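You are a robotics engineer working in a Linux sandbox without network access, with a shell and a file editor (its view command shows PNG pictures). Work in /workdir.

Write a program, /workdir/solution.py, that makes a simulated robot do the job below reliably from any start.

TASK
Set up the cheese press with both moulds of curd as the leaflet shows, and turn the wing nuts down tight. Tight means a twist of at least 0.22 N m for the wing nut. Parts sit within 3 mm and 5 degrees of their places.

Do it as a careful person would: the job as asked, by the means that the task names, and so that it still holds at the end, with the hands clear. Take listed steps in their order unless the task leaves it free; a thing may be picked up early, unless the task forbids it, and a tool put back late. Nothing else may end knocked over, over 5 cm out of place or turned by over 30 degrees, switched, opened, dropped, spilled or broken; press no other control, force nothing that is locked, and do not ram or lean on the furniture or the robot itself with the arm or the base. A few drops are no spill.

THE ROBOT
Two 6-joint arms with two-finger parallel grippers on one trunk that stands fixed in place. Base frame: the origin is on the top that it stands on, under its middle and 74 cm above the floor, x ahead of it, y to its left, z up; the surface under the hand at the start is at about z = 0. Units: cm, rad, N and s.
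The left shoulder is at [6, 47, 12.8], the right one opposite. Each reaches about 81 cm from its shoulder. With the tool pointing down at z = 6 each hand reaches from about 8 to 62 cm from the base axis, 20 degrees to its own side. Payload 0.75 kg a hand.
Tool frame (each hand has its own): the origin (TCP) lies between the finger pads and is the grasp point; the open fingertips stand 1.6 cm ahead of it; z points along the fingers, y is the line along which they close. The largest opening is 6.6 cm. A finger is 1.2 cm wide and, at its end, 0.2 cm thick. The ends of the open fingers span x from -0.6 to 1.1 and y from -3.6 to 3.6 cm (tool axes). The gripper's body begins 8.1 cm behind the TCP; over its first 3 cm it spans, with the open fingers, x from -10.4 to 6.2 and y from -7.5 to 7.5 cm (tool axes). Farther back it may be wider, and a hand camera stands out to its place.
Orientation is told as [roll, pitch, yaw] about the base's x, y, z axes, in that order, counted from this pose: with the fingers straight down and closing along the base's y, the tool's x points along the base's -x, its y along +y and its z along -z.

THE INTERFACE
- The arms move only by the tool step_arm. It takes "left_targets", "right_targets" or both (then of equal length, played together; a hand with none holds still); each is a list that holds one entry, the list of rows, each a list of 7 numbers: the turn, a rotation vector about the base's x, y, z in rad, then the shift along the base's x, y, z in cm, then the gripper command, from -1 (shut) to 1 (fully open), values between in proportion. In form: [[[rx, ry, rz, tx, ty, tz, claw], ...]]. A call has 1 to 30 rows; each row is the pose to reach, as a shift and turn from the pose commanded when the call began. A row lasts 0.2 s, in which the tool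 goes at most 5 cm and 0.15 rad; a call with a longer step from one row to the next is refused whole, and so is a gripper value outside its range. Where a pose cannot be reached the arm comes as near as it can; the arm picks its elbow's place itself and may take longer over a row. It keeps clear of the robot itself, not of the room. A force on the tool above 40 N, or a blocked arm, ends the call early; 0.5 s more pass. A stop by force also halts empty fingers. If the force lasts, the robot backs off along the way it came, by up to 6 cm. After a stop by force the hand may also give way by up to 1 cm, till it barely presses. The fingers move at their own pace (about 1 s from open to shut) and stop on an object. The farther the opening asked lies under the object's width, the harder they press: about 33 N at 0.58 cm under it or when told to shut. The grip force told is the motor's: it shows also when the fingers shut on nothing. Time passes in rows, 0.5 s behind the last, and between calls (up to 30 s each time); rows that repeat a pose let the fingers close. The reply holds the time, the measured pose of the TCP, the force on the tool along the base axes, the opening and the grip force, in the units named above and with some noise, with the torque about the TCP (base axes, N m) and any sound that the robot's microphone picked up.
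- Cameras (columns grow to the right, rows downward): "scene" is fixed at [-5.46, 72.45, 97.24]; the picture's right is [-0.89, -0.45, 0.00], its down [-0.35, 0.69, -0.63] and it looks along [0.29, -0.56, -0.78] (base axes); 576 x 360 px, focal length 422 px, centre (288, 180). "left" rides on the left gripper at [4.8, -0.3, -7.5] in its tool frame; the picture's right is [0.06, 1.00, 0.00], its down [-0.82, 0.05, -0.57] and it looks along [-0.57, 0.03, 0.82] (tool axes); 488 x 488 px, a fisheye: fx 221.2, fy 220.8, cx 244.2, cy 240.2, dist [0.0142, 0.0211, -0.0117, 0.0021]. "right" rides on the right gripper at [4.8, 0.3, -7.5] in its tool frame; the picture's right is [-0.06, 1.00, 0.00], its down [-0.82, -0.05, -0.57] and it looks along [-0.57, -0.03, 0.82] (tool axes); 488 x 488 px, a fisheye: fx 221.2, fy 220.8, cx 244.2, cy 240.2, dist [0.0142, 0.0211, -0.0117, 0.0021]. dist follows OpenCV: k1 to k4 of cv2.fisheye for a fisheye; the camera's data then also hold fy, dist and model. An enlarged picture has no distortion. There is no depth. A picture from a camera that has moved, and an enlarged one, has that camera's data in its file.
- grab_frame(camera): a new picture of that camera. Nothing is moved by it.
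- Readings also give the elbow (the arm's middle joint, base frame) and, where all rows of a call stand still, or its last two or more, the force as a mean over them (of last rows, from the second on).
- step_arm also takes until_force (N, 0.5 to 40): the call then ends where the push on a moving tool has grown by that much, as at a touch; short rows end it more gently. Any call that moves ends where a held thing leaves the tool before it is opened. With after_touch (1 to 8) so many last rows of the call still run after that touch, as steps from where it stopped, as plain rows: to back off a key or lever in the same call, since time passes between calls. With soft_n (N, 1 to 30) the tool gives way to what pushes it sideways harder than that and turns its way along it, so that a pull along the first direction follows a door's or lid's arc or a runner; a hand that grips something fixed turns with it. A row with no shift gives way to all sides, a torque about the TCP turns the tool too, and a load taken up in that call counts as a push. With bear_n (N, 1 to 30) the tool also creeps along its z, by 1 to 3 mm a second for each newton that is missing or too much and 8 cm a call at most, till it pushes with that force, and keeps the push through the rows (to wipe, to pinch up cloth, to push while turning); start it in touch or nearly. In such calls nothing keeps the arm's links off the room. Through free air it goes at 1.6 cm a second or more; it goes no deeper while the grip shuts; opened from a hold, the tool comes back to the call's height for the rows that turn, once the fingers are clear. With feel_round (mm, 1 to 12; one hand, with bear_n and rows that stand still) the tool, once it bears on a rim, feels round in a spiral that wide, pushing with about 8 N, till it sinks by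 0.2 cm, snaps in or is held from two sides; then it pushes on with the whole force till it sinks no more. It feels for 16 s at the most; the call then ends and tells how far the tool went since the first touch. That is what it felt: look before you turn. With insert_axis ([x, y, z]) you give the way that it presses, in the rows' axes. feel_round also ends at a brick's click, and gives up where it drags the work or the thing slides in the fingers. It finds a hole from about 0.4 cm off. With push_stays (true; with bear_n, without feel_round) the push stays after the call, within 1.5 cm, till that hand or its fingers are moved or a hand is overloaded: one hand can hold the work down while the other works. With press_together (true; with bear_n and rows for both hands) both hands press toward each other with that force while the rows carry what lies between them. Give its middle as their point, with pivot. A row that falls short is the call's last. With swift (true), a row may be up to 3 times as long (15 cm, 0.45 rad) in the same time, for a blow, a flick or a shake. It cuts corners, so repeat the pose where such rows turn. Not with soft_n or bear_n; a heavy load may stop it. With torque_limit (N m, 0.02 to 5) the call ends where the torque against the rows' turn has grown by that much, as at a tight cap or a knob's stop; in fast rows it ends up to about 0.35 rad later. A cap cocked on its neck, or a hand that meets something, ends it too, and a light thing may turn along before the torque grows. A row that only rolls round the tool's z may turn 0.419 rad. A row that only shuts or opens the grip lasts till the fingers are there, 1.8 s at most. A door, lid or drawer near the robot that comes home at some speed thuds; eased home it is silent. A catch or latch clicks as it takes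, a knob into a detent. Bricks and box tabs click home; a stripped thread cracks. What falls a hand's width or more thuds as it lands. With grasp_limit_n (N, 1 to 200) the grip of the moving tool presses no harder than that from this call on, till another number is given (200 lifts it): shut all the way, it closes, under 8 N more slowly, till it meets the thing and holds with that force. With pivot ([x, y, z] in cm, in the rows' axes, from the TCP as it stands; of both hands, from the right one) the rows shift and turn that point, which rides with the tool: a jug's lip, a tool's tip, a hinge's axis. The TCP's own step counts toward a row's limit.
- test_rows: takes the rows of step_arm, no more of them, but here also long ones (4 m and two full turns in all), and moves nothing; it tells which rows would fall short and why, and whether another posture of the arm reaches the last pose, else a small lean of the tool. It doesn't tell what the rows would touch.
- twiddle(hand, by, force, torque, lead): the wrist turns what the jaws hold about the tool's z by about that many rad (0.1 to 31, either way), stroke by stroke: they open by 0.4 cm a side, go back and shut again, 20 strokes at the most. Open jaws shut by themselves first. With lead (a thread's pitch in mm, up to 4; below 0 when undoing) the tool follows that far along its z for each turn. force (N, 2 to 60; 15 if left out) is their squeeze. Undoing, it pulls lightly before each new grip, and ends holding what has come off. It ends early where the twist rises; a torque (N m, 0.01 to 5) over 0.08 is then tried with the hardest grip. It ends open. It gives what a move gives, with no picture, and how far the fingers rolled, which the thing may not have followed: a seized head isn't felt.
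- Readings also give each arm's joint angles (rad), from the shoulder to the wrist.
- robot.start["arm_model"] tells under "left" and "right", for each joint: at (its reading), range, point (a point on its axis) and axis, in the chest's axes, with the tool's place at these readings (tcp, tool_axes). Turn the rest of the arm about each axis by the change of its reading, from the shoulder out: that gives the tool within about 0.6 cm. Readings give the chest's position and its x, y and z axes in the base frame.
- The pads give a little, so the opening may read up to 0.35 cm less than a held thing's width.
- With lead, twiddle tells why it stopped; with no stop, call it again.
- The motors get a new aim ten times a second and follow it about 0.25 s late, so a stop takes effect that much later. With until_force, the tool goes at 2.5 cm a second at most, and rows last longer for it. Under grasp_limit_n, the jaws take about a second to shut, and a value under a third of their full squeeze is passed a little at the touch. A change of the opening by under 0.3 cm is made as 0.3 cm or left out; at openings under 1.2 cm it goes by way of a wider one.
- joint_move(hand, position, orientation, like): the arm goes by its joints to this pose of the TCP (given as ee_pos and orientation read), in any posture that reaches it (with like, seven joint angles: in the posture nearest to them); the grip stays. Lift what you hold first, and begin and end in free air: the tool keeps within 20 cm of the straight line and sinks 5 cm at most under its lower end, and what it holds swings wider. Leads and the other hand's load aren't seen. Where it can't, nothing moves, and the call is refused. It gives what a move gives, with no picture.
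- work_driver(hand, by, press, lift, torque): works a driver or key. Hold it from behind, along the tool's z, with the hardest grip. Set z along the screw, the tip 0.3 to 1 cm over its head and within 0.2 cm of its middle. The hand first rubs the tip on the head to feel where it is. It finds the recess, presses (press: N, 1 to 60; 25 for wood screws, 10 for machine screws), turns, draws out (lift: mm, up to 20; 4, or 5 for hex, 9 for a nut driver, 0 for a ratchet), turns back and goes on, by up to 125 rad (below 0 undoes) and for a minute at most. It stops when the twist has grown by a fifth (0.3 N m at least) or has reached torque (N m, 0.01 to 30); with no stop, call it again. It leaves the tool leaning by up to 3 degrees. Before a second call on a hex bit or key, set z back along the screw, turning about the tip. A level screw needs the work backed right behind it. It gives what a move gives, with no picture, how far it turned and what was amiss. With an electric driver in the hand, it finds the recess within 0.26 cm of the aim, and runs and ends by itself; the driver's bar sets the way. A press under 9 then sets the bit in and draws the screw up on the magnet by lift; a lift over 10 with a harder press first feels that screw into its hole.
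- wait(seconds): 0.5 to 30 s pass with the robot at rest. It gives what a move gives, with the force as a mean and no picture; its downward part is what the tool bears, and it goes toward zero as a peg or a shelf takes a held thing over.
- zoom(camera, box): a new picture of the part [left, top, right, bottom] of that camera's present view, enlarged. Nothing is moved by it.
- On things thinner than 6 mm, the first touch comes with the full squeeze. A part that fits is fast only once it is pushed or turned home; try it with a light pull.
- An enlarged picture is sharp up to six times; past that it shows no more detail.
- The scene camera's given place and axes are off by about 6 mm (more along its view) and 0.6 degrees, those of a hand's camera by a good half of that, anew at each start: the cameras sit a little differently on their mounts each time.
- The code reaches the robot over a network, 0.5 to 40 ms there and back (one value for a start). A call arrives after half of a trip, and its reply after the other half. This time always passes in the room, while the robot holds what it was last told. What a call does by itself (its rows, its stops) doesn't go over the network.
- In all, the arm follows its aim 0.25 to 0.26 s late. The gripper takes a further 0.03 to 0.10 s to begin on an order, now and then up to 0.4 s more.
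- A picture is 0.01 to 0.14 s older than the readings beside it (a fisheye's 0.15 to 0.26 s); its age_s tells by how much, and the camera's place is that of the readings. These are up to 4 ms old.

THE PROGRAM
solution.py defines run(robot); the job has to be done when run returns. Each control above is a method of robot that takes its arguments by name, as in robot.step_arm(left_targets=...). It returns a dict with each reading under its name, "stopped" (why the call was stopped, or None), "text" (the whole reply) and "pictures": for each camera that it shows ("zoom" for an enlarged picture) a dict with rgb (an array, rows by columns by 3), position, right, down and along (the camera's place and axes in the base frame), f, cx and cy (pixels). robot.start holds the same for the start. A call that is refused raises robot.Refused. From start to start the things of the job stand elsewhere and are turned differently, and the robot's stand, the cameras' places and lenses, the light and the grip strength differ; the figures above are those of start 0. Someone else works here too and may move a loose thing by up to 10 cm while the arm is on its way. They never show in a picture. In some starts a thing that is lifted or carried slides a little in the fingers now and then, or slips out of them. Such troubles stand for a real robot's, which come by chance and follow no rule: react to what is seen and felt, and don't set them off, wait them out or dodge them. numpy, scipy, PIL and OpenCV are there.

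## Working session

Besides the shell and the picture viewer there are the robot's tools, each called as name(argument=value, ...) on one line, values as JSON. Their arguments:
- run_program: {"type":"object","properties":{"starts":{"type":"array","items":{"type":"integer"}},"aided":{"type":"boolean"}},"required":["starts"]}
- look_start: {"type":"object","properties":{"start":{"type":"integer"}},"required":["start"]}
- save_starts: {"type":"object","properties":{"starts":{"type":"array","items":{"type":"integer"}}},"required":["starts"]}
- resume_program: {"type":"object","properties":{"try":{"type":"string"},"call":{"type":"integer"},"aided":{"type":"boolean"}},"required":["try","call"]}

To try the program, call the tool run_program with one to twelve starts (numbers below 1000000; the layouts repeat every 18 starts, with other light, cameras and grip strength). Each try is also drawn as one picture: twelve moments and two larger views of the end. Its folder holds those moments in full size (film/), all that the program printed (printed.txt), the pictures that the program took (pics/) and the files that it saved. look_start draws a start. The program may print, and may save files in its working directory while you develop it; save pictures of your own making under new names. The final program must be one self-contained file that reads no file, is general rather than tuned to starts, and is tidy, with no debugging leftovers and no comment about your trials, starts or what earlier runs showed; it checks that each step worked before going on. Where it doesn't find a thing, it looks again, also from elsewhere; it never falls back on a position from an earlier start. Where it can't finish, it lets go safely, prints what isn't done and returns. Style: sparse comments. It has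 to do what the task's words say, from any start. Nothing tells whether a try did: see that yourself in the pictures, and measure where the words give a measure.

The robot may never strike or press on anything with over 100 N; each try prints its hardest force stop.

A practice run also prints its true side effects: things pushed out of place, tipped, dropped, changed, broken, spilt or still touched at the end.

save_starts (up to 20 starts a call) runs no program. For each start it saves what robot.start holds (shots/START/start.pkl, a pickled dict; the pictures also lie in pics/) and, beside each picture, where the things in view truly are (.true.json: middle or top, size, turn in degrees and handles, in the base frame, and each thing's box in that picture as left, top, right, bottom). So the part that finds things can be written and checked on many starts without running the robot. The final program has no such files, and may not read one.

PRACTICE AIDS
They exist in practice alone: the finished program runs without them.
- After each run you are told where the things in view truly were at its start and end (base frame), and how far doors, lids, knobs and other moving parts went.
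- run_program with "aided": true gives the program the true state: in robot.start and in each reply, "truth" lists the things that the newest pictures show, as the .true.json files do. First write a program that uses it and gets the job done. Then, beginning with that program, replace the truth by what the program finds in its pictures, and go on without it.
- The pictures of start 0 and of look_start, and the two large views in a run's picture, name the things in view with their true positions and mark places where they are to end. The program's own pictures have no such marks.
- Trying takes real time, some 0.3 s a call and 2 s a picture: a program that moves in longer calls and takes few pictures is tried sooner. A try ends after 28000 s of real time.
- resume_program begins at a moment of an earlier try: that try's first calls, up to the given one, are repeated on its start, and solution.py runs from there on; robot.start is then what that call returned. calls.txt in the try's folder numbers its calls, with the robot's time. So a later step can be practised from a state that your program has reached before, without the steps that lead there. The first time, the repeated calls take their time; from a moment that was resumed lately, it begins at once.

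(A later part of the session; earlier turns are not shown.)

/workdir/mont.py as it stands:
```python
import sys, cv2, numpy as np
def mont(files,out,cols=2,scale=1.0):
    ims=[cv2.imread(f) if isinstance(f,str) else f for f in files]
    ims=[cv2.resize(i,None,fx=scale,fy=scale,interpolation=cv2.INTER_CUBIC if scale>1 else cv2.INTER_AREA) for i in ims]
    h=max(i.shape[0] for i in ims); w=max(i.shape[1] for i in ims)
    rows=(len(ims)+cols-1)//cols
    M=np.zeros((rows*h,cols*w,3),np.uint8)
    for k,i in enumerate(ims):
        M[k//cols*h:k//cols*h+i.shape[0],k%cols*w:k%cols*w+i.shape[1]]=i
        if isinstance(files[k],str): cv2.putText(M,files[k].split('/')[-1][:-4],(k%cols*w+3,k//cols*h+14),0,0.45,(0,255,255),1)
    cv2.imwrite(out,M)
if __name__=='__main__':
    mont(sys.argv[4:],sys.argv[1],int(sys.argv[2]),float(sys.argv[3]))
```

```bash
cd /workdir && ls -la . src dev && cat src/a_base.py src/b_shapes.py
```

```text
.:
total 88
drwxr-xr-x  9 agent agent  4096 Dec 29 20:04 .
drwxr-xr-x 22 root  root   4096 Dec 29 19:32 ..
drwxr-xr-x  2 agent agent  4096 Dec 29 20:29 dev
-rw-r--r--  1 agent agent   749 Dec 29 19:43 mont.py
-rw-r--r--  1 agent agent   760 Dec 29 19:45 ortho.py
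drwxr-xr-x  2 agent agent  4096 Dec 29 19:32 pics
-rw-r--r--  1 agent agent   690 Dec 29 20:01 plot.py
drwxr-xr-x 11 agent agent  4096 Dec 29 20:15 runs
drwxr-xr-x 20 agent agent  4096 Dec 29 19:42 shots
-rw-r--r--  1 agent agent 37560 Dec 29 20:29 solution.py
drwxr-xr-x  2 agent agent  4096 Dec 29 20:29 src
drwxr-xr-x  3 agent agent  4096 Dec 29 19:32 start0
drwxr-xr-x  2 agent agent  4096 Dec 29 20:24 tmp

dev:
total 112
drwxr-xr-x 2 agent agent 4096 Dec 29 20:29 .
drwxr-xr-x 9 agent agent 4096 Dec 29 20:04 ..
-rw-r--r-- 1 agent agent 4446 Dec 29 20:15 c1.py
-rw-r--r-- 1 agent agent 2834 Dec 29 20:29 c2.py
-rw-r--r-- 1 agent agent 2776 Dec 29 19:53 cal1.py
-rw-r--r-- 1 agent agent 2060 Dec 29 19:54 cal2.py
-rw-r--r-- 1 agent agent  448 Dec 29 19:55 cal3.py
-rw-r--r-- 1 agent agent 2093 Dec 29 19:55 cal4.py
-rw-r--r-- 1 agent agent 1747 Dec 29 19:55 cal5.py
-rw-r--r-- 1 agent agent 3479 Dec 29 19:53 core0.py
-rw-r--r-- 1 agent agent 1578 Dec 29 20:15 debug.py
-rw-r--r-- 1 agent agent  314 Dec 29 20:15 fake.py
-rw-r--r-- 1 agent agent 1824 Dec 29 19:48 geo1.py
-rw-r--r-- 1 agent agent 1371 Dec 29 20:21 off.py
-rw-r--r-- 1 agent agent 3500 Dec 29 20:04 t1.py
-rw-r--r-- 1 agent agent  920 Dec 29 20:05 t2.py
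-rw-r--r-- 1 agent agent 2482 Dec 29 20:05 t3.py
-rw-r--r-- 1 agent agent  615 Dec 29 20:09 t4.py
-rw-r--r-- 1 agent agent 1835 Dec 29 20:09 t5.py
-rw-r--r-- 1 agent agent 5024 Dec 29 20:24 t6.py
-rw-r--r-- 1 agent agent  628 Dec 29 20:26 t7.py
-rw-r--r-- 1 agent agent 1241 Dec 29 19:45 x1.py
-rw-r--r-- 1 agent agent 1442 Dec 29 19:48 x2.py
-rw-r--r-- 1 agent agent 2292 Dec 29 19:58 x3.py
-rw-r--r-- 1 agent agent  935 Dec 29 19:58 x_kin.py
-rw-r--r-- 1 agent agent 2253 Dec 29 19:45 x_lib.py

src:
total 48
drwxr-xr-x 2 agent agent  4096 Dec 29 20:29 .
drwxr-xr-x 9 agent agent  4096 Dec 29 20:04 ..
-rw-r--r-- 1 agent agent  4351 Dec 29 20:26 a_base.py
-rw-r--r-- 1 agent agent  7774 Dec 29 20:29 b_shapes.py
-rw-r--r-- 1 agent agent  6685 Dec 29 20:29 c_vision.py
-rw-r--r-- 1 agent agent 10486 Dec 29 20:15 d_arm.py
-rw-r--r-- 1 agent agent  3852 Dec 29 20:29 e_find.py
"""Assemble the cheese press with two arms, guided by the hand cameras."""
import functools
import itertools

import cv2
import numpy as np
from scipy.spatial import ConvexHull
from scipy.spatial.transform import Rotation

inv, norm, rad = np.linalg.inv, np.linalg.norm, np.radians
UP = np.array([0.0, 0.0, 1.0])


class Trouble(Exception):
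    """A step did not work; it may be tried again."""


# ---------------------------------------------------------------- poses

def turn(v):
    return Rotation.from_rotvec(v).as_matrix()


def frame(p=(0, 0, 0), v=(0, 0, 0)):
    T = np.eye(4)
    T[:3, :3], T[:3, 3] = turn(v), p
    return T


def flat(x, y, z=0.0, yaw=0.0):
    return frame((x, y, z), (0, 0, yaw))


def apply(T, P):
    return np.asarray(P) @ T[:3, :3].T + T[:3, 3]


def nudged(T, d):
    """T turned about its own origin by d[:3] and shifted by d[3:], in base axes."""
    N = T.copy()
    N[:3, :3] = turn(d[:3]) @ T[:3, :3]
    N[:3, 3] += d[3:]
    return N


def shifted(T, d):
    return nudged(T, np.r_[0, 0, 0, d])


def gap(A, B):
    """The nudge that takes B to A."""
    return np.r_[Rotation.from_matrix(A[:3, :3] @ B[:3, :3].T).as_rotvec(), A[:3, 3] - B[:3, 3]]


def yaw_of(T):
    return np.arctan2(T[1, 0], T[0, 0])


def tilt_of(T):
    return np.arccos(np.clip(T[2, 2], -1, 1))


def wrap(a, period=2 * np.pi):
    return (a + period / 2) % period - period / 2


def hand_pose(p, yaw, lean=0.0):
    """Fingers down, turned by yaw and leaning about their closing line, away from the camera."""
    return frame(p, (0, 0, yaw)) @ frame(v=(0, np.pi - lean, 0))


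def jacobian(f, n, h=1e-5):
    f0 = f(np.zeros(n))
    return f0, np.stack([(f(h * e) - f0) / h for e in np.eye(n)], -1)


class Chain:
    """Kinematics of one arm."""
    JOINTS = [0, 1, 3, 4, 5, 6]

    def __init__(self, model, chest):
        self.chest = frame(chest)
        self.at, self.range, self.points, axes = (
            np.array(model[k], float)[self.JOINTS] for k in ("at", "range", "point", "axis"))
        self.axes = axes / norm(axes, axis=1, keepdims=True)
        self.tool = frame(model["tcp"], Rotation.from_matrix(np.array(model["tool_axes"]).T).as_rotvec())
        self.shoulder = apply(self.chest, self.points[1])

    def links(self, q):
        """The tool's pose, and each joint's axis and a point on it."""
        T, axes, points = self.chest, [], []
        for R, w, p in zip(turn(self.axes * (q - self.at)[:, None]), self.axes, self.points):
            axes.append(T[:3, :3] @ w)
            points.append(apply(T, p))
            step = np.eye(4)
            step[:3, :3], step[:3, 3] = R, p - R @ p
            T = T @ step
        return T @ self.tool, np.array(axes), np.array(points)

    def pose(self, q):
        return self.links(q)[0]

    def motion(self, q):
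        T, axes, points = self.links(q)
        return T, np.r_[axes.T, np.cross(axes, T[:3, 3] - points).T]

    def refine(self, T, q):
        for _ in range(14):
            A, J = self.motion(q)
            d = gap(T, A)
            if norm(d) < 1e-4:
                return q
            step = np.linalg.lstsq(J, d, rcond=1e-5)[0]
            q = q + step * min(1, 0.5 / np.abs(step).max())
        return None

    def solve(self, T):
        """Joint angles for T with the elbow up and the wrist unflipped, or None."""
        wrist = apply(T, apply(inv(self.tool), self.points[4])) - self.shoulder
        upper, fore = (norm(self.points[b] - self.points[a]) for a, b in ((1, 2), (2, 4)))
        span = norm(wrist)
        if span > 0.995 * (upper + fore):
            return None
        bend = np.arccos(np.clip((span ** 2 - upper ** 2 - fore ** 2) / (2 * upper * fore), -1, 1))
        bearing = np.arctan2(wrist[1], wrist[0])
        raised = np.arctan2(norm(wrist[:2]), wrist[2]) - bend / 2
        roll = wrap(np.arctan2(-T[0, 1], T[1, 1]) - bearing)
        q = np.array([bearing * np.sign(self.axes[0, 2]), raised, bend, 0, np.pi - raised - bend, 0])
        q[4] -= np.arcsin(np.clip(T[:2, 2] @ wrist[:2] / norm(wrist[:2]), -1, 1))
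        q[5] = roll * np.sign(self.axes[5] @ -self.tool[:3, 2])
        q = self.refine(T, q)
        return q if q is not None and q[2] > 0 else None

    def within(self, q, margin=0.06):
        return bool(np.all(q > self.range[:, 0] + margin) and np.all(q < self.range[:, 1] - margin))


# ---------------------------------------------------------------- shapes

class Solid:
    """A convex body."""

    def __init__(self, corners):
        self.corners = np.array(corners, float)
        self.planes = np.unique(ConvexHull(self.corners).equations.round(5), axis=0)
        self.middle = (self.corners.min(0) + self.corners.max(0)) / 2
        self.radius = norm(self.corners - self.middle, axis=1).max()

    def outside(self, P):
        """About how far each point lies outside."""
        return (P @ self.planes[:, :3].T + self.planes[:, 3]).max(-1)

    def maybe_hides(self, eye, P):
        rays = P - eye
        return norm(np.cross(rays, self.middle - eye), axis=1) < (self.radius + 0.5) * norm(rays, axis=1)

    def hides(self, eye, P, grow):
        a = self.planes[:, :3] @ eye + self.planes[:, 3] - grow
        b = P @ self.planes[:, :3].T + self.planes[:, 3] - grow
        t = a / np.where(np.abs(a - b) < 1e-9, 1e-9, a - b)
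        enter = np.where(b < a, t, 0).max(1).clip(0)
        leave = np.where(b < a, 1, t).min(1).clip(None, 1)
        return enter < leave

    def shell(self, pitch=0.8):
        """Points spread over the surface."""
        low, high = self.corners.min(0), self.corners.max(0)
        P = grid(*(np.linspace(a, b, int((b - a) / pitch) + 2) for a, b in zip(low, high)))
        for _ in range(3):
            out = P @ self.planes[:, :3].T + self.planes[:, 3]
            P = P - out.max(1).clip(0)[:, None] * self.planes[out.argmax(1), :3]
        return P[self.outside(P) > -0.3]


def grid(*ranges):
    return np.stack(np.meshgrid(*ranges, indexing="ij"), -1).reshape(-1, len(ranges)).astype(float)


def block(x, y, z):
    """A box; a single number stands for a span to both sides."""
    return Solid(grid(*((-s, s) if np.isscalar(s) else s for s in (x, y, z))))


def drum(r, z0, z1, at=(0, 0), top=None):
    a = np.arange(20) * np.pi / 10
    return Solid([(at[0] + s * np.cos(t), at[1] + s * np.sin(t), z) for t in a for s, z in ((r, z0), (top or r, z1))])


def line(a, b, n):
    """Points on an edge, each with the edge's direction."""
    a, b = np.array(a, float), np.array(b, float)
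    t = (np.arange(n)[:, None] + 0.75) / (n + 0.5)
    return np.c_[a + t * (b - a), np.tile((b - a) / norm(b - a), (n, 1))]


def circle(r, z, n, at=(0, 0)):
    a = (np.arange(n) + 0.5) * 2 * np.pi / n
    return np.c_[at[0] + r * np.cos(a), at[1] + r * np.sin(a), np.full(n, z), -np.sin(a), np.cos(a), 0 * a]


def oblong(x, y, z, nx, ny, corner=0.2):
    return np.vstack([line((corner - x, s * y, z), (x - corner, s * y, z), nx) for s in (1, -1)]
                     + [line((s * x, corner - y, z), (s * x, y - corner, z), ny) for s in (1, -1)])


class Shape:
    """What is known of a thing: sharp edges, round sides, solid bulk, points that show its colour."""

    def __init__(self, name, edges, solids, sides=(), skin=None, colour=None, period=None):
        self.name, self.edges, self.solids, self.sides = name, np.vstack(edges), solids, sides
        self.skin = None if skin is None else skin[:, :3]
        self.colour, self.period = colour, period
        self.shell = np.vstack([s.shell() for s in solids] or [self.edges[:, :3]])
        self.radius, self.height = norm(self.shell[:, :2], axis=1).max(), self.shell[:, 2].max()
        self.middle = UP * self.height / 2

    def outline(self, eye):
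        """The edge points that can be seen from eye, in the thing's own frame."""
        parts = [self.edges]
        for at, r, z0, z1, n in self.sides:
            d = eye[:2] - at
            if norm(d) > r * 1.2:
                for a in np.arctan2(d[1], d[0]) + np.arccos(r / norm(d)) * np.array([1, -1]):
                    x, y = at[0] + r * np.cos(a), at[1] + r * np.sin(a)
                    parts.append(line((x, y, z0), (x, y, z1), n))
        E = np.vstack(parts)
        for solid in self.solids:
            E = E[~solid.hides(eye, E[:, :3], -0.025)]
        return E


AXIS = (0.0, 0.0)
RODS, RINGS = ((10.8, 0.0), (-10.8, 0.0)), ((3.9, 0.0), (-3.9, 0.0))
BASE_TOP, SHOULDER, ROD_TIP = 2.38, 14.3, 16.12

PRESS = Shape(
    "press",
    [oblong(13, 7, BASE_TOP, 32, 18), oblong(13, 7, 0, 16, 8), oblong(8.68, 5.18, BASE_TOP, 16, 9)]
    + [circle(0.3, ROD_TIP, 12, at) for at in RODS] + [circle(0.4, ROD_TIP - 0.23, 8, at) for at in RODS],
    [block(13, 7, (0, BASE_TOP))] + [drum(0.59, BASE_TOP, SHOULDER, at) for at in RODS]
    + [drum(0.39, SHOULDER, ROD_TIP - 0.23, at) for at in RODS]
    + [drum(0.39, ROD_TIP - 0.23, ROD_TIP, at, 0.3) for at in RODS],
    [(at, 0.6, 4.5, SHOULDER - 0.3, 14) for at in RODS] + [(at, 0.4, SHOULDER + 0.4, ROD_TIP - 0.3, 4) for at in RODS],
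    oblong(12, 6, BASE_TOP, 12, 6), "wood", np.pi)

PAN = Shape(
    "whey pan",
    [oblong(8.5, 4.98, 2.28, 24, 14, 0.6), oblong(8.2, 4.7, 2.33, 12, 7, 0.6), oblong(8.48, 4.98, 0.05, 14, 8, 0.6)]
    + [circle(r, 0.65, 14, at) for at in RINGS for r in (3.05, 3.35)],
    [block(8.48, (s * 4.72, s * 4.96), (0, 2.3)) for s in (1, -1)]
    + [block((s * 8.22, s * 8.48), 4.96, (0, 2.3)) for s in (1, -1)] + [block(8.48, 4.96, (0, 0.3))],
    (), oblong(6.5, 2, 0.3, 8, 3), "blue", np.pi)

MOULD = Shape(
    "mould", [circle(2.89, 5.13, 40), circle(2.6, 5.13, 28), circle(2.9, 0.08, 32)], [drum(2.88, 0.05, 5.13)],
    [(AXIS, 2.9, 0.5, 4.7, 8)], circle(0.9, 5.13, 10), "curd")

FOLLOWER = Shape(
    "follower", [circle(2.5, 1.12, 40), circle(1.39, 3.87, 28), circle(2.5, 0.03, 32)],
    [drum(2.5, 0, 1.12), drum(1.39, 1.12, 3.87)], [(AXIS, 1.39, 1.5, 3.6, 6)],
    np.vstack([circle(0.8, 3.87, 8), circle(2, 1.12, 12)]), "wood")

BAR = Shape(
    "bar", [oblong(12.98, 1.79, 1.96, 36, 7), oblong(12.98, 1.79, 0.05, 20, 4)] + [circle(0.68, 1.94, 12, at) for at in RODS],
    [block(12.98, 1.79, (0, 1.96))], (), oblong(9, 0.9, 1.96, 10, 1), "wood", np.pi)

SPRING = Shape(
    "spring", [circle(1.07, 2.66, 28), circle(0.685, 2.66, 16), circle(1.07, 0.3, 20)], [drum(1.07, 0.3, 2.66)],
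    [(AXIS, 1.07, 0.5, 2.45, 8)], circle(0.87, 2.66, 12), "red")

COLLAR = Shape(
    "collar", [circle(1.275, 0.97, 32), circle(0.46, 0.97, 14), circle(1.275, 0.02, 24)], [drum(1.275, 0, 0.97)],
    [(AXIS, 1.275, 0, 0.97, 2)], circle(0.87, 0.97, 12), "brass")

WING = ((0.79, 1.24), (1.17, 2.45), (1.9, 2.45), (2.16, 2.12), (2.16, 0.9), (0.92, 0.27))
NUT = Shape(
    "wing nut",
    [circle(0.92, 1.24, 22), circle(0.425, 1.24, 16), circle(0.92, 0.03, 14)]
    + [line((s * a[0], y, a[1]), (s * b[0], y, b[1]), n) for s in (1, -1) for y in (0.215, -0.215)
       for a, b, n in zip(WING, WING[1:], (3, 3, 1, 2, 2))],
    [drum(0.92, 0, 1.24)] + [Solid([(s * x, y, z) for x, z in WING for y in (0.215, -0.215)]) for s in (1, -1)],
    [(AXIS, 0.92, 0, 1.24, 2)], circle(0.68, 1.24, 10), "grey", np.pi)

FINGERTIP = 1.66
RAIL = block((-2.3, 2.7), 7.5, (-10.6, -8))
HAND = [RAIL, Solid([(x, s * y, z) for x, y in ((2.7, 7.5), (4.6, 4)) for s in (1, -1) for z in (-10.6, -8.8)]),
        block((2.7, 6.2), 1.6, (-10, -7.7)), block((-10.5, -2.3), 2.6, (-14.6, -9.6)), drum(4.5, -24, -10.6)]


@functools.lru_cache(64)
def fingers(width):
    """The two fingers in the tool's frame."""
    sections = ((FINGERTIP, -0.25, 0.85, 0.2), (-1, -0.8, 1.45, 1.25), (-5, -2, 2.5, 3.0), (-8, -2, 2.5, 3.4))
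    return [Solid([(x, side * (width / 2 + y), z) for z, *xs, thick in sections for x in xs for y in (0, thick)])
            for side in (1, -1)]


def finger_outline(width):
    y, edges = width / 2, []
    for s in (1, -1):
        edges += [line((0.82, s * y, FINGERTIP), (-0.2, s * y, FINGERTIP), 10),
                  line((-0.2, s * y, FINGERTIP), (-0.78, s * y, -2), 16),
                  line((0.82, s * (y + 0.07), FINGERTIP), (1.37, s * (y + 1.19), -1), 12)]
    return Shape("fingers", edges, [])
```

```bash
cd /workdir && cat src/c_vision.py src/d_arm.py
```

```text
# ---------------------------------------------------------------- vision

class Picture:
    def __init__(self, data):
        self.rgb = cv2.GaussianBlur(data["rgb"].astype(np.float32), (0, 0), 0.6)
        self.focal = np.array([data["f"], data.get("fy", data["f"])])
        self.centre = np.array([data["cx"], data["cy"]])
        self.dist = data.get("dist")
        axes = np.column_stack([data["right"], data["down"], data["along"]])
        self.told = frame(data["position"], Rotation.from_matrix(axes).as_rotvec())
        self.pose = self.told
        self.blockers = []
        self.tensors = {}

    def pixel(self, P):
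        """Where points in the camera's own frame show."""
        if self.dist is None:
            return P[..., :2] / np.maximum(P[..., 2:], 1e-3) * self.focal + self.centre
        r = norm(P[..., :2], axis=-1, keepdims=True) + 1e-9
        t = np.arctan2(r, P[..., 2:])
        return P[..., :2] / r * t * np.polyval([*self.dist[::-1], 1], t * t) * self.focal + self.centre

    def project(self, P):
        return self.pixel(apply(inv(self.pose), P))

    def shows(self, uv, margin=4):
        ok = np.all((uv > margin) & (uv < np.array(self.rgb.shape[1::-1]) - margin), -1)
        if self.dist is not None:
            ok &= norm(uv - self.centre, axis=-1) < 1.08 * self.focal[0]
        return ok

    def clear(self, P, others=(), margin=0.08):
        """Which points are in view, with no finger or other thing before them."""
        ok = self.shows(self.project(P))
        for pose, solids in itertools.chain(self.blockers, others):
            back = inv(pose)
            eye, local = apply(back, self.pose[:3, 3]), apply(back, P)
            for solid in solids:
                near = np.flatnonzero(ok & solid.maybe_hides(eye, local))
                L = local[near]
                ok[near] = ~solid.hides(eye, L, margin) | (solid.outside(L) < margin) & ~solid.hides(eye, L, -0.025)
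        return ok

    def outline(self, shape, pose, others=()):
        E = shape.outline(apply(inv(pose), self.pose[:3, 3]))
        return E[self.clear(apply(pose, E[:, :3]), others)]

    def normals(self, E, pose):
        """The pixel of each edge point and the edge's normal there."""
        uv = self.project(apply(pose, E[:, :3]))
        t = self.project(apply(pose, E[:, :3] + 0.01 * E[:, 3:])) - uv
        return uv, t[:, ::-1] * (-1, 1) / (norm(t, axis=1, keepdims=True) + 1e-12)

    def scale(self, point):
        """Pixels for one cm at that point."""
        P = apply(inv(self.pose), point)
        return self.focal[0] / (norm(P) if self.dist is not None else max(P[2], 1.0))

    @staticmethod
    def sample(image, uv):
        uv = (uv - 0.5).astype(np.float32)
        return cv2.remap(image, uv[..., 0], uv[..., 1], cv2.INTER_LINEAR, borderMode=cv2.BORDER_REPLICATE)

    def find_edges(self, uv, n, reach):
        """The likeliest edge along each normal: its offset in pixels and a weight."""
        s = np.arange(-np.ceil(reach) - 1, np.ceil(reach) + 1.1, 0.5)
        path, along = uv[:, None] + s[None, :, None] * n[:, None], (n[:, ::-1] * (1, -1))[:, None]
        colours = sum(self.sample(self.rgb, path + k * along) for k in (-1.2, 0, 1.2)) / 3
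        slope = norm(colours[:, 2:] - colours[:, :-2], axis=2)
        a, b, c, s = slope[:, :-2], slope[:, 1:-1], slope[:, 2:], s[2:-2]
        strength = b / (colours[:, 2:-2].mean(2) + 60)
        merit = np.where((b >= a) & (b > c), strength / (strength + 0.06) * np.exp(-0.7 * (s / reach) ** 2), 0)
        i, j = np.arange(len(uv)), merit.argmax(1)
        offset = s[j] + 0.25 * (a - c)[i, j] / np.minimum((a - 2 * b + c)[i, j], -1e-6)
        return offset, np.where(merit[i, j] > 0, np.clip((strength[i, j] - 0.015) / 0.05, 0, 1), 0)

    def tensor(self, blur):
        """The local direction of edges, whatever their contrast."""
        blur = float(np.clip(2 ** (np.round(2 * np.log2(blur)) / 2), 0.7, 8))
        if blur not in self.tensors:
            image = np.log(cv2.GaussianBlur(self.rgb, (0, 0), 0.5 * blur) + 40)
            gx, gy = (cv2.Sobel(image, cv2.CV_32F, *d, scale=max(1, blur / 2) / 8) for d in ((1, 0), (0, 1)))
            xx, yy, xy = (cv2.GaussianBlur(p.sum(2), (0, 0), 0.6 * blur) for p in (gx * gx, gy * gy, gx * gy))
            self.tensors[blur] = np.dstack([xx - yy, 2 * xy]) / (xx + yy + 8e-4)[..., None]
        return self.tensors[blur]

    def match(self, shape, pose, nudges, blur, others=()):
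        """How well the picture's edges run along the shape's, for each nudge of its pose."""
        E = self.outline(shape, pose, others)
        if len(E) < 8:
            return np.full(len(nudges), -1.0)
        E = E[::len(E) // 100 + 1]
        R, back = turn(nudges[:, :3]) @ pose[:3, :3], inv(self.pose)
        P, Q = (apply(back, np.einsum("kij,nj->kni", R, L) + (pose[:3, 3] + nudges[:, 3:])[:, None])
                for L in (E[:, :3], E[:, :3] + 0.01 * E[:, 3:]))
        uv = self.pixel(P)
        t = self.pixel(Q) - uv
        t /= norm(t, axis=2, keepdims=True) + 1e-12
        S = self.sample(self.tensor(blur), uv)
        return ((S[..., 0] * (t[..., 1] ** 2 - t[..., 0] ** 2) - S[..., 1] * 2 * t[..., 0] * t[..., 1])
                * self.shows(uv)).mean(1)


WIDE, NEAR = (14, 12, 10, 8, 6, 4, 3, 2.5, 2, 1.5, 1.5), (6, 4, 3, 2.5, 2, 1.5, 1.5)


def fit(picture, shape, pose, spread, reaches=NEAR, others=()):
    """Fit a pose to the picture's edges. spread is the covariance of the nudge that is allowed.

    Gives the pose, its covariance, the share of the visible outline that was found, and that outline's size.
    """
    start, prior, cov, share, E = pose, inv(spread), spread, 0.0, []
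    grain = max(1.0, (picture.focal[0] / 221) ** 0.5)
    for reach in np.array(reaches) * grain:
        E = picture.outline(shape, pose, others)
        if len(E) < 8:
            return pose, spread, 0.0, len(E)
        uv, n = picture.normals(E, pose)
        offset, weight = picture.find_edges(uv, n, reach)
        _, J = jacobian(lambda d: (picture.project(apply(nudged(pose, d), E[:, :3])) * n).sum(1), 6)
        d, drift = np.zeros(6), gap(pose, start)
        for width in (0.6, 0.4, 0.3, 0.25):
            w = weight / (1 + ((J @ d - offset) / (width * reach)) ** 2) ** 1.5 / (0.45 * reach) ** 2
            cov = inv(J.T @ (J * w[:, None]) + prior)
            d = cov @ (J.T @ (w * offset) - prior @ drift)
        pose = nudged(pose, d)
        share = np.mean((np.abs(J @ d - offset) < 0.7 * grain) & (weight > 0.1))
    return pose, cov, share, len(E)


def spread_of(angles, lengths):
    return np.diag(np.r_[rad(np.broadcast_to(angles, 3)), np.broadcast_to(lengths, 3)] ** 2)


# ---------------------------------------------------------------- arms

class Arm:
    """One arm, in true coordinates: the readings corrected by the errors that calibration finds."""
    # Joint zeros, tilt and shift of the arm's base, turn and shift of the camera on its mount.
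    ERRORS = np.r_[rad([2, 1.5, 1.5, 3.5, 2.5, 2]), rad([0.6] * 2), [0.6] * 3, rad([0.4] * 3), [0.35] * 3]
    JERK = np.array([3, 5, 6, 3.5, 4, 3]) * 1e-3

    def __init__(self, rig, side):
        self.rig, self.side, self.sign = rig, side, 1 if side == "left" else -1
        self.chain = Chain(rig.reply["arm_model"][side], rig.reply["chest position"])
        self.errors = np.zeros(len(self.ERRORS))
        self.play = np.array([5.5, 11, 10, 3, 4, 5]) * 1e-3
        self.slack, self.claw, self.load = np.zeros(6), 1.0, None
        self.read()
        self.eye = inv(self.chain.pose(self.q)) @ Picture(rig.reply["pictures"][side]).told

    def read(self):
        told = {key[len(self.side) + 1:]: v for key, v in self.rig.reply.items() if key.startswith(self.side + "_")}
        tool = frame(told["ee_pos"], Rotation.from_euler("xyz", told["orientation"]).as_rotvec()) @ frame(v=(0, np.pi, 0))
        self.q = self.joints(tool, np.array(told["joint angles"])[Chain.JOINTS])
        self.width, self.force, self.torque = told["grip_width"], np.array(told["wrist_force"]), np.array(told["torque"])

    def joints(self, tool, near):
        q = self.chain.refine(tool, near)
        return near if q is None else q

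    def footing(self, errors):
        return frame(self.chain.shoulder + errors[8:11], (*errors[6:8], 0)) @ frame(-self.chain.shoulder)

    def tool(self, q, errors=None):
        errors = self.errors if errors is None else errors
        return self.footing(errors) @ self.chain.pose(q + errors[:6])

    def camera(self, q, errors=None):
        errors = self.errors if errors is None else errors
        return self.tool(q, errors) @ self.eye @ frame(errors[14:], errors[11:14])

    @property
    def pose(self):
        return self.tool(self.q)

    def solve(self, T, near=None, margin=0.06):
        """The readings at which the tool truly has pose T, or None."""
        T = inv(self.footing(self.errors)) @ T
        q = self.chain.solve(T) if near is None else self.chain.refine(T, near + self.errors[:6])
        if q is None:
            return None
        q = q - self.errors[:6]
        return q if self.chain.within(q, margin) and min(q[2], q[2] + self.errors[2]) > 0.2 + 2 * margin else None

    def call(self, name, turned=0.0, **options):
        """Work one of the robot's controls; turned is the change of the joints' aims."""
        before, self.rig.reply = self.q, getattr(self.rig.robot, name)(**options)
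        for arm in self.rig.arms:
            arm.read()
        self.stopped = self.rig.reply["stopped"]
        self.slack = np.clip(self.slack + turned - (self.q - before), -self.play, self.play)
        return not self.stopped

    def aim(self, turns, **options):
        """Send the joints' aims through these changes, a row each."""
        start = self.q + self.slack
        base = self.chain.pose(start)
        rows = [[*map(float, gap(self.chain.pose(start + d), base)), self.claw] for d in turns]
        return self.call("step_arm", turns[-1], **{self.side + "_targets": [rows]}, **options)

    def follow(self, path, speed=4.0, **options):
        """Go through the joint angles of path, leading each joint by its friction. False if stopped."""
        knots = np.vstack([self.q, path])
        poses = [self.chain.pose(q) for q in knots]
        steps = np.array([gap(b, a) for a, b in zip(poses, poses[1:])])
        length = np.r_[0, np.cumsum(np.maximum(norm(steps[:, 3:], axis=1) / speed, norm(steps[:, :3], axis=1) / 0.11) + 1e-6)]
        n = int(np.ceil(length[-1]))
        marks = np.linspace(0, 1, n + 1) if n < 4 else np.cumsum(np.r_[0, 0.5, np.ones(n - 1), 0.5]) / n
        qs = np.column_stack([np.interp(marks * length[-1], length, column) for column in knots.T])
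        for first in range(1, len(qs), 28):
            lead, turns = self.slack, []
            for before, q in zip(qs[first - 1:], qs[first:first + 28]):
                lead = np.clip(lead + 6 * (q - before), -self.play, self.play)
                turns.append(q + lead - self.q - self.slack)
            if not self.aim(turns + turns[-1:] * (first + 28 >= len(qs)), **options):
                return False
        return True

    def straight(self, goal, start=None):
        """Joint angles along the straight line to goal, or None."""
        q = self.q if start is None else start
        begin, path = self.tool(q), []
        way = gap(goal, begin)
        for t in np.linspace(0, 1, int(max(norm(way[3:]) / 1.5, norm(way[:3]) / 0.1)) + 2)[1:]:
            q = self.solve(nudged(begin, t * way), q, 0.01)
            if q is None:
                return None
            path.append(q)

    def move(self, goal, **options):
        path = self.straight(goal)
        if path is None:
            raise Trouble("a pose is out of reach")
        return self.follow(path, **options)

    def settle(self, goal, within=0.06, point=(0, 0, 0), tries=8):
        """Bring a point of the tool to its place in small steps, each with the joints that jerk it least."""
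        offset, scale = frame(point), np.r_[[0.008] * 3, within, within, 2 * within]
        for _ in range(tries):
            here = self.pose @ offset
            miss = gap(goal @ offset, here) / scale
            if max(norm(miss[:3]) / 1.5, norm(miss[3:5]), abs(miss[5])) < 1:
                return True
            J = jacobian(lambda d: gap(self.tool(self.q + d) @ offset, here), 6)[1] / scale[:, None]
            options = []
            for used in itertools.product((False, True), repeat=6):
                if any(used):
                    A, step = J * used, np.zeros(6)
                    step = np.linalg.solve(A.T @ A + np.eye(6) * 300, A.T @ miss)
                    options.append((np.sum((miss - J @ step) ** 2) + 0.3 * np.sum((A * self.JERK) ** 2), step))
            step = min(options, key=lambda option: option[0])[1]
            self.aim([np.where(step != 0, step + np.sign(step) * self.play - self.slack, 0)] * 2)
        return False

    def grip(self, width, limit=None):
        self.claw = float(np.clip(width / 3.3 - 1, -1, 1))
        self.aim([np.zeros(6)] * 3, **({"grasp_limit_n": limit} if limit else {}))

    def feel_play(self):
        """Measure how far friction lets each joint trail its aim."""
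        swing, lost = np.array([0.04, 0.05, 0.05, 0.04, 0.04, 0.05]), []
        for sign in (-0.5, -0.5, 1, -1, 1, -1):
            before = self.q
            self.aim([sign * swing / 2, sign * swing, sign * swing])
            lost.append(swing - sign * (self.q - before))
        self.play = np.clip(0.375 * np.mean(lost[2:], 0) + 0.25 * self.play, 0.002, 0.025)
        self.slack = -self.play

    def look(self, at=None, span=None):
        """A picture of the hand's camera, or an enlarged one of span cm round a point."""
        if at is None:
            data = self.rig.robot.grab_frame(camera=self.side)["pictures"][self.side]
        else:
            lens = self.rig.lenses[self.side]
            lens.pose = self.camera(self.q)
            half, size = np.clip(span * lens.scale(at) / 2, 41, 115), np.array(lens.rgb.shape[1::-1])
            middle = np.clip(lens.project(at), half, size - half)
            box = [*map(float, middle - half), *map(float, middle + half)]
            data = self.rig.robot.zoom(camera=self.side, box=box)["pictures"]["zoom"]
        picture = Picture(data)
        picture.arm, picture.width = self, self.width
        picture.q = self.joints(picture.told @ inv(self.eye), self.q)
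        return self.locate(picture)

    def locate(self, picture):
        picture.pose, picture.tool = self.camera(picture.q), self.tool(picture.q)
        picture.blockers = [(picture.tool, fingers(picture.width) + [RAIL])]
        return picture


class Rig:
    """The robot, and the fit of both arms' errors and the press's place to all that the cameras saw."""

    def __init__(self, robot):
        self.robot, self.reply = robot, robot.start
        self.lenses = {side: Picture(robot.start["pictures"][side]) for side in ("left", "right")}
        self.arms = [Arm(self, side) for side in self.lenses]
        self.spread = np.r_[Arm.ERRORS, Arm.ERRORS, 30, 30, 1]
        self.guess, self.state = np.zeros(len(self.spread)), np.zeros(len(self.spread))
        self.cov, self.sightings = np.diag(self.spread ** 2), []

    @property
    def press(self):
        return flat(*self.state[-3:-1], 0, self.state[-1])

    def assume(self, pose):
        self.guess[-3:] = self.state[-3:] = pose[0, 3], pose[1, 3], yaw_of(pose)

    def share(self, arm):
        n = len(Arm.ERRORS)
        return np.r_[np.arange(n) + n * self.arms.index(arm), -3, -2, -1]

    def expect(self, arm, q, thing, x):
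        """Where the press or the fingers should stand as the camera sees it."""
        pose = flat(*x[-3:-1], 0, x[-1]) if thing is PRESS else arm.tool(q, x[:-3])
        return inv(arm.camera(q, x[:-3])) @ pose

    def note(self, picture, thing, pose, cov):
        self.sightings.append(dict(arm=picture.arm, q=picture.q, thing=thing, camera=picture.pose, pose=pose, at=None,
                                   white=np.linalg.cholesky(inv(cov + spread_of(0.04, 0.02))).T))
        for _ in range(4):
            A, b = np.diag(self.spread ** -2.0), (self.guess - self.state) / self.spread ** 2
            for s in self.sightings:
                part = self.share(s["arm"])
                x = self.state[part]
                if s["at"] is None or np.abs((x - s["at"]) / self.spread[part]).max() > 0.25:
                    s["at"] = x
                    s["miss"], s["J"] = jacobian(lambda d: s["white"] @ gap(
                        s["pose"], s["camera"] @ self.expect(s["arm"], s["q"], s["thing"], x + d)), len(x))
                miss = s["miss"] + s["J"] @ (x - s["at"])
                weight = 1 / (1 + miss @ miss / 40) if s is not self.sightings[-1] or _ else 1
                A[np.ix_(part, part)] += weight * s["J"].T @ s["J"]
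                b[part] -= weight * s["J"].T @ miss
            self.cov = inv(A)
            self.state = self.state + self.cov @ b
        for arm in self.arms:
            arm.errors = self.state[self.share(arm)[:-3]]
```

```bash
cd /workdir && cat src/e_find.py dev/debug.py dev/off.py dev/c2.py
```

```text
# ---------------------------------------------------------------- finding things

# Ranges of log(red / green) and log(blue / green), taken against the table's grey.
TINTS = {"blue": ((-1.5, -0.12), (0.1, 1.2)), "red": ((0.55, 3), (-0.7, 0.4)), "wood": ((0.1, 0.6), (-1.1, -0.2)),
         "brass": ((-0.15, 0.65), (-3, -0.3)), "curd": ((-0.15, 0.25), (-0.8, -0.07)), "grey": ((-0.2, 0.2), (-0.3, 0.25))}


def tinted(rgb, grey, colour):
    c = np.log((rgb + 8) / (grey + 8))
    (r0, r1), (b0, b1) = TINTS[colour]
    red, blue = c[..., 0] - c[..., 1], c[..., 2] - c[..., 1]
    return (red > r0) & (red < r1) & (blue > b0) & (blue < b1)


def disc(radius):
    return cv2.getStructuringElement(cv2.MORPH_ELLIPSE, (2 * radius + 1,) * 2)


class Chart:
    """The table from above, as one picture shows it."""
    CELL = 0.25

    def __init__(self, picture, z, known=()):
        eye = picture.pose[:3, 3]
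        low = np.maximum(eye[:2] - 1.4 * eye[2], (-6, -66))
        high = np.minimum(eye[:2] + 1.4 * eye[2], (62, 66))
        xs, ys = (np.arange(a, b, self.CELL) for a, b in zip(low, high))
        P = grid(xs, ys, [z]).reshape(len(xs), len(ys), 3)
        self.low, self.z = low, z
        self.rgb = picture.sample(picture.rgb, picture.project(P))
        few = P[1::3, 1::3]
        seen = picture.clear(few.reshape(-1, 3), known, 0.25).reshape(few.shape[:2]) & (norm(few - eye, axis=2) < 1.7 * eye[2])
        self.seen = cv2.erode(cv2.resize(seen.astype(np.uint8), P.shape[1::-1], interpolation=cv2.INTER_NEAREST), disc(2)) > 0
        self.grey = np.median(self.rgb[self.seen], 0) if self.seen.any() else np.full(3, 128.0)

    def patches(self, mask, close=2):
        """Middle, area, length, breadth and direction of each patch of the mask."""
        mask = cv2.morphologyEx((mask & self.seen).astype(np.uint8), cv2.MORPH_CLOSE, disc(close))
        found = []
        for contour in cv2.findContours(mask, cv2.RETR_EXTERNAL, cv2.CHAIN_APPROX_NONE)[0]:
            corners = cv2.boxPoints(cv2.minAreaRect(contour))[:, ::-1] * self.CELL + self.low
            short, long = sorted((corners[1] - corners[0], corners[2] - corners[1]), key=norm)
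            found.append((corners.mean(0), cv2.contourArea(contour) * self.CELL ** 2, norm(long), norm(short),
                          np.arctan2(long[1], long[0])))
        return sorted(found, key=lambda patch: -patch[1])


def search(picture, shape, pose, reach, step, swing=0.0, others=()):
    """The pose near the given one, on the same level, whose outline agrees best with the picture."""
    shifts = np.arange(-reach, reach + step / 2, step)
    yaws = np.linspace(-swing, swing, 2 * int(np.ceil(swing * shape.radius / step / 2)) + 1)
    nudges = grid([0], [0], yaws, shifts, shifts, [0])
    blur = 0.7 * step * picture.scale(apply(pose, shape.middle))
    scores = np.concatenate([picture.match(shape, pose, part, blur, others)
                             for part in np.array_split(nudges, len(nudges) // 4000 + 1)])
    return nudged(pose, nudges[scores.argmax()]), scores.max()


def camera_spread(picture, pose, angle, length):
    """How a thing seems to move when the camera's pose is that uncertain."""
    G = jacobian(lambda d: gap(picture.pose @ inv(nudged(picture.pose, d)) @ pose, pose), 6)[1]
    return G @ spread_of(angle, length) @ G.T


def find_press(picture):
    chart = Chart(picture, BASE_TOP)
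    for middle, area, *_, yaw in chart.patches(tinted(chart.rgb, chart.grey, "wood"))[:2]:
        for quarter in (0, 1) if area > 120 else ():
            pose = search(picture, PRESS, flat(*middle, 0, wrap(yaw + quarter * np.pi / 2, np.pi)), 4, 0.7, 0.25)[0]
            pose, cov, share, n = fit(picture, PRESS, pose, camera_spread(picture, pose, 3, 1.5), WIDE)
            if share > 0.7 and n > 120:
                return pose, cov
    return None


# ================================================================ development aids (not in the final program)
import pickle as _pickle, time as _time
np.set_printoptions(precision=2, suppress=True, linewidth=220)
_LOG, _NOTES = [], []


class _Recorder:
    def __init__(self, robot):
        self._robot, self.start, self.Refused, self.n = robot, robot.start, robot.Refused, 0
        _LOG.append((0, "start", {}, _strip(robot.start)))

    def __getattr__(self, name):
        def call(**k):
            r = getattr(self._robot, name)(**k)
            self.n += 1
            _LOG.append((self.n, name, k, _strip(r)))
            return r
        return call


def _strip(r):
    r = dict(r)
    r["pictures"] = {c: {k: v for k, v in p.items() if k != "rgb"} for c, p in r.get("pictures", {}).items()}
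    return r


def say(*a):
    _NOTES.append(f"[{len(_LOG) - 1}] " + " ".join(f"{v:.2f}" if isinstance(v, float) else str(v) for v in a))


def draw(p, items, scale=1):
    im = cv2.resize(np.clip(p.rgb, 0, 255).astype(np.uint8)[:, :, ::-1].copy(), None, fx=scale, fy=scale, interpolation=cv2.INTER_CUBIC)
    for (shape, pose, *o), col in zip(items, itertools.cycle([(0, 255, 0), (255, 0, 255), (0, 255, 255), (255, 255, 0)])):
        E = p.outline(shape, pose, *o)
        if len(E):
            for u in p.project(apply(pose, E[:, :3])):
                cv2.circle(im, tuple((u * scale * 4 - 2).astype(int)), 4, col, -1, shift=2)
    return im


def _finish():
    _pickle.dump(_LOG, open("log.pkl", "wb"))
    open("notes.txt", "w").write("\n".join(_NOTES) + "\n")
import sys,pickle,glob,os; sys.path[:0]=['/workdir','/workdir/dev']
exec(''.join(open(f).read() for f in sorted(glob.glob('/workdir/src/*.py')))+open('/workdir/dev/debug.py').read())
from mont import mont
from scipy.optimize import least_squares
def loadlog(run):
    L=pickle.load(open(f'/workdir/runs/{run}/log.pkl','rb'))
    files=sorted((f for f in glob.glob(f'/workdir/runs/{run}/pics/*.png') if not os.path.basename(f).startswith('000_')),key=lambda f:int(os.path.basename(f).split('_')[0]))
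    for e,f in zip([e for e in L[1:] if e[3]['pictures']],files): FILES[run,e[0]]=f
    return L
FILES={}
def withrgb(run,entry):
    n,name,k,r=entry;r=dict(r);r['pictures']={c:dict(p,rgb=cv2.imread(FILES[run,n] if n else f'/workdir/runs/{run}/pics/000_{c}.png')[:,:,::-1].copy()) for c,p in r['pictures'].items()};return r
def rigof(run,state):
    L=loadlog(run)
    class R: start=withrgb(run,L[0])
    rig=Rig(R);rig.state=state
    for a in rig.arms: a.errors=state[rig.share(a)[:-3]]
    return rig,L
def picof(run,rig,L,n):
    e=L[n];side=e[2]['camera'];arm=rig.arms[side=='right'];p=Picture(list(withrgb(run,e)['pictures'].values())[0])
    last=[x for x in L[:n] if 'left_ee_pos' in x[3]][-1][3]
    p.arm=arm;p.width=last[side+'_grip_width'];p.q=arm.joints(p.told@inv(arm.eye),np.array(last[side+'_joint angles'])[Chain.JOINTS]);p.n=n
    return arm.locate(p)

def goto(arm, T):
    q = arm.solve(T)
    if q is None:
        say('unreachable', T[:3, 3]); return False
    arm.follow(arm.q + np.linspace(0, 1, 12)[1:, None] * (q - arm.q))
    return True


def vantage(arm, point, height, yaw, lean=0.0):
    ahead = np.array([np.cos(yaw), np.sin(yaw), 0])
    p = np.array([point[0], point[1], height]) + (4 - height * np.tan(lean)) * ahead
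    inward = (arm.chain.shoulder - p) * (1, 1, 0)
    for pull in range(0, 40, 2):
        T = hand_pose(p + pull * inward / norm(inward), yaw, lean)
        if arm.solve(T, margin=0.12) is not None:
            return T


def main(robot):
    rig = Rig(robot); left, right = rig.arms
    out = []
    goto(left, hand_pose((20, 44, 28), 0))
    for arm in (right, left):
        s = arm.sign
        goto(arm, vantage(arm, (26, s * 8), 28, 0))
        arm.feel_play(); say('play', arm.play * 1e3)
        p = arm.look(apply(arm.pose, (0, 0, 0.5)), 10); p.blockers = []
        T, cov, share, n = fit(p, finger_outline(arm.width), p.tool, camera_spread(p, p.tool, 0.6, 0.5), (24, 18) + WIDE)
        say('fingers', share, n, gap(T, p.tool)[3:]); rig.note(p, None, T, cov)
        p = arm.look(); found = find_press(p)
        if found is None:
            say('NO PRESS'); return
        T, cov = found
        if arm is right: rig.assume(T)
        elif abs(wrap(yaw_of(T) - yaw_of(rig.press))) > 1.5:
            T = T @ flat(0, 0, 0, np.pi)
        rig.note(p, PRESS, T, cov); C = rig.press[:2, 3]; out.append(('cal', len(_LOG) - 1))
        for i, (dy, z, yaw, lean) in enumerate(((10, 24, 1.2, 0), (4, 22, 2.4, 0), (2, 22, 0.1, 0), (4, 21, .7, -.3), (16, 21, 1.5, 0), (-6, 22, 1.3, .45))):
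            if goto(arm, vantage(arm, C + (0, s * dy), z, -s * yaw, lean)):
                p = arm.look(); out.append(('cal', len(_LOG) - 1))
                T, cov, share, n = fit(p, PRESS, rig.press, camera_spread(p, rig.press, 1.5, 1), WIDE if i < 3 else NEAR)
                say('sight', arm.side, share, n, np.degrees(gap(T, rig.press)[:3]), gap(T, rig.press)[3:])
                if share > 0.65 and n > 80: rig.note(p, PRESS, T, cov)
        say('errors', np.degrees(arm.errors[:8]), arm.errors[8:11], np.degrees(arm.errors[11:14]), arm.errors[14:], rig.state[-3:])
        for x, y, yaw, lean in ((14, 22, 0, 0), (32, 22, 0, 0.1), (30, 42, 0, 0.1), (18, 30, -s * 1.57, 0), (16, 34, s * 1.2, 0)):
            if goto(arm, vantage(arm, (x, s * y), 28, yaw, lean)):
                arm.look(); out.append(('survey', len(_LOG) - 1))
        if goto(arm, hand_pose((22, s * 26, 28), 0, 0.85)):
            arm.look(); out.append(('card', len(_LOG) - 1))
        goto(arm, hand_pose((20, s * 44, 28), 0))
    _pickle.dump((rig.state, out), open('views.pkl', 'wb'))


def run(robot):
    try:
        main(_Recorder(robot))
    finally:
        _finish()
```

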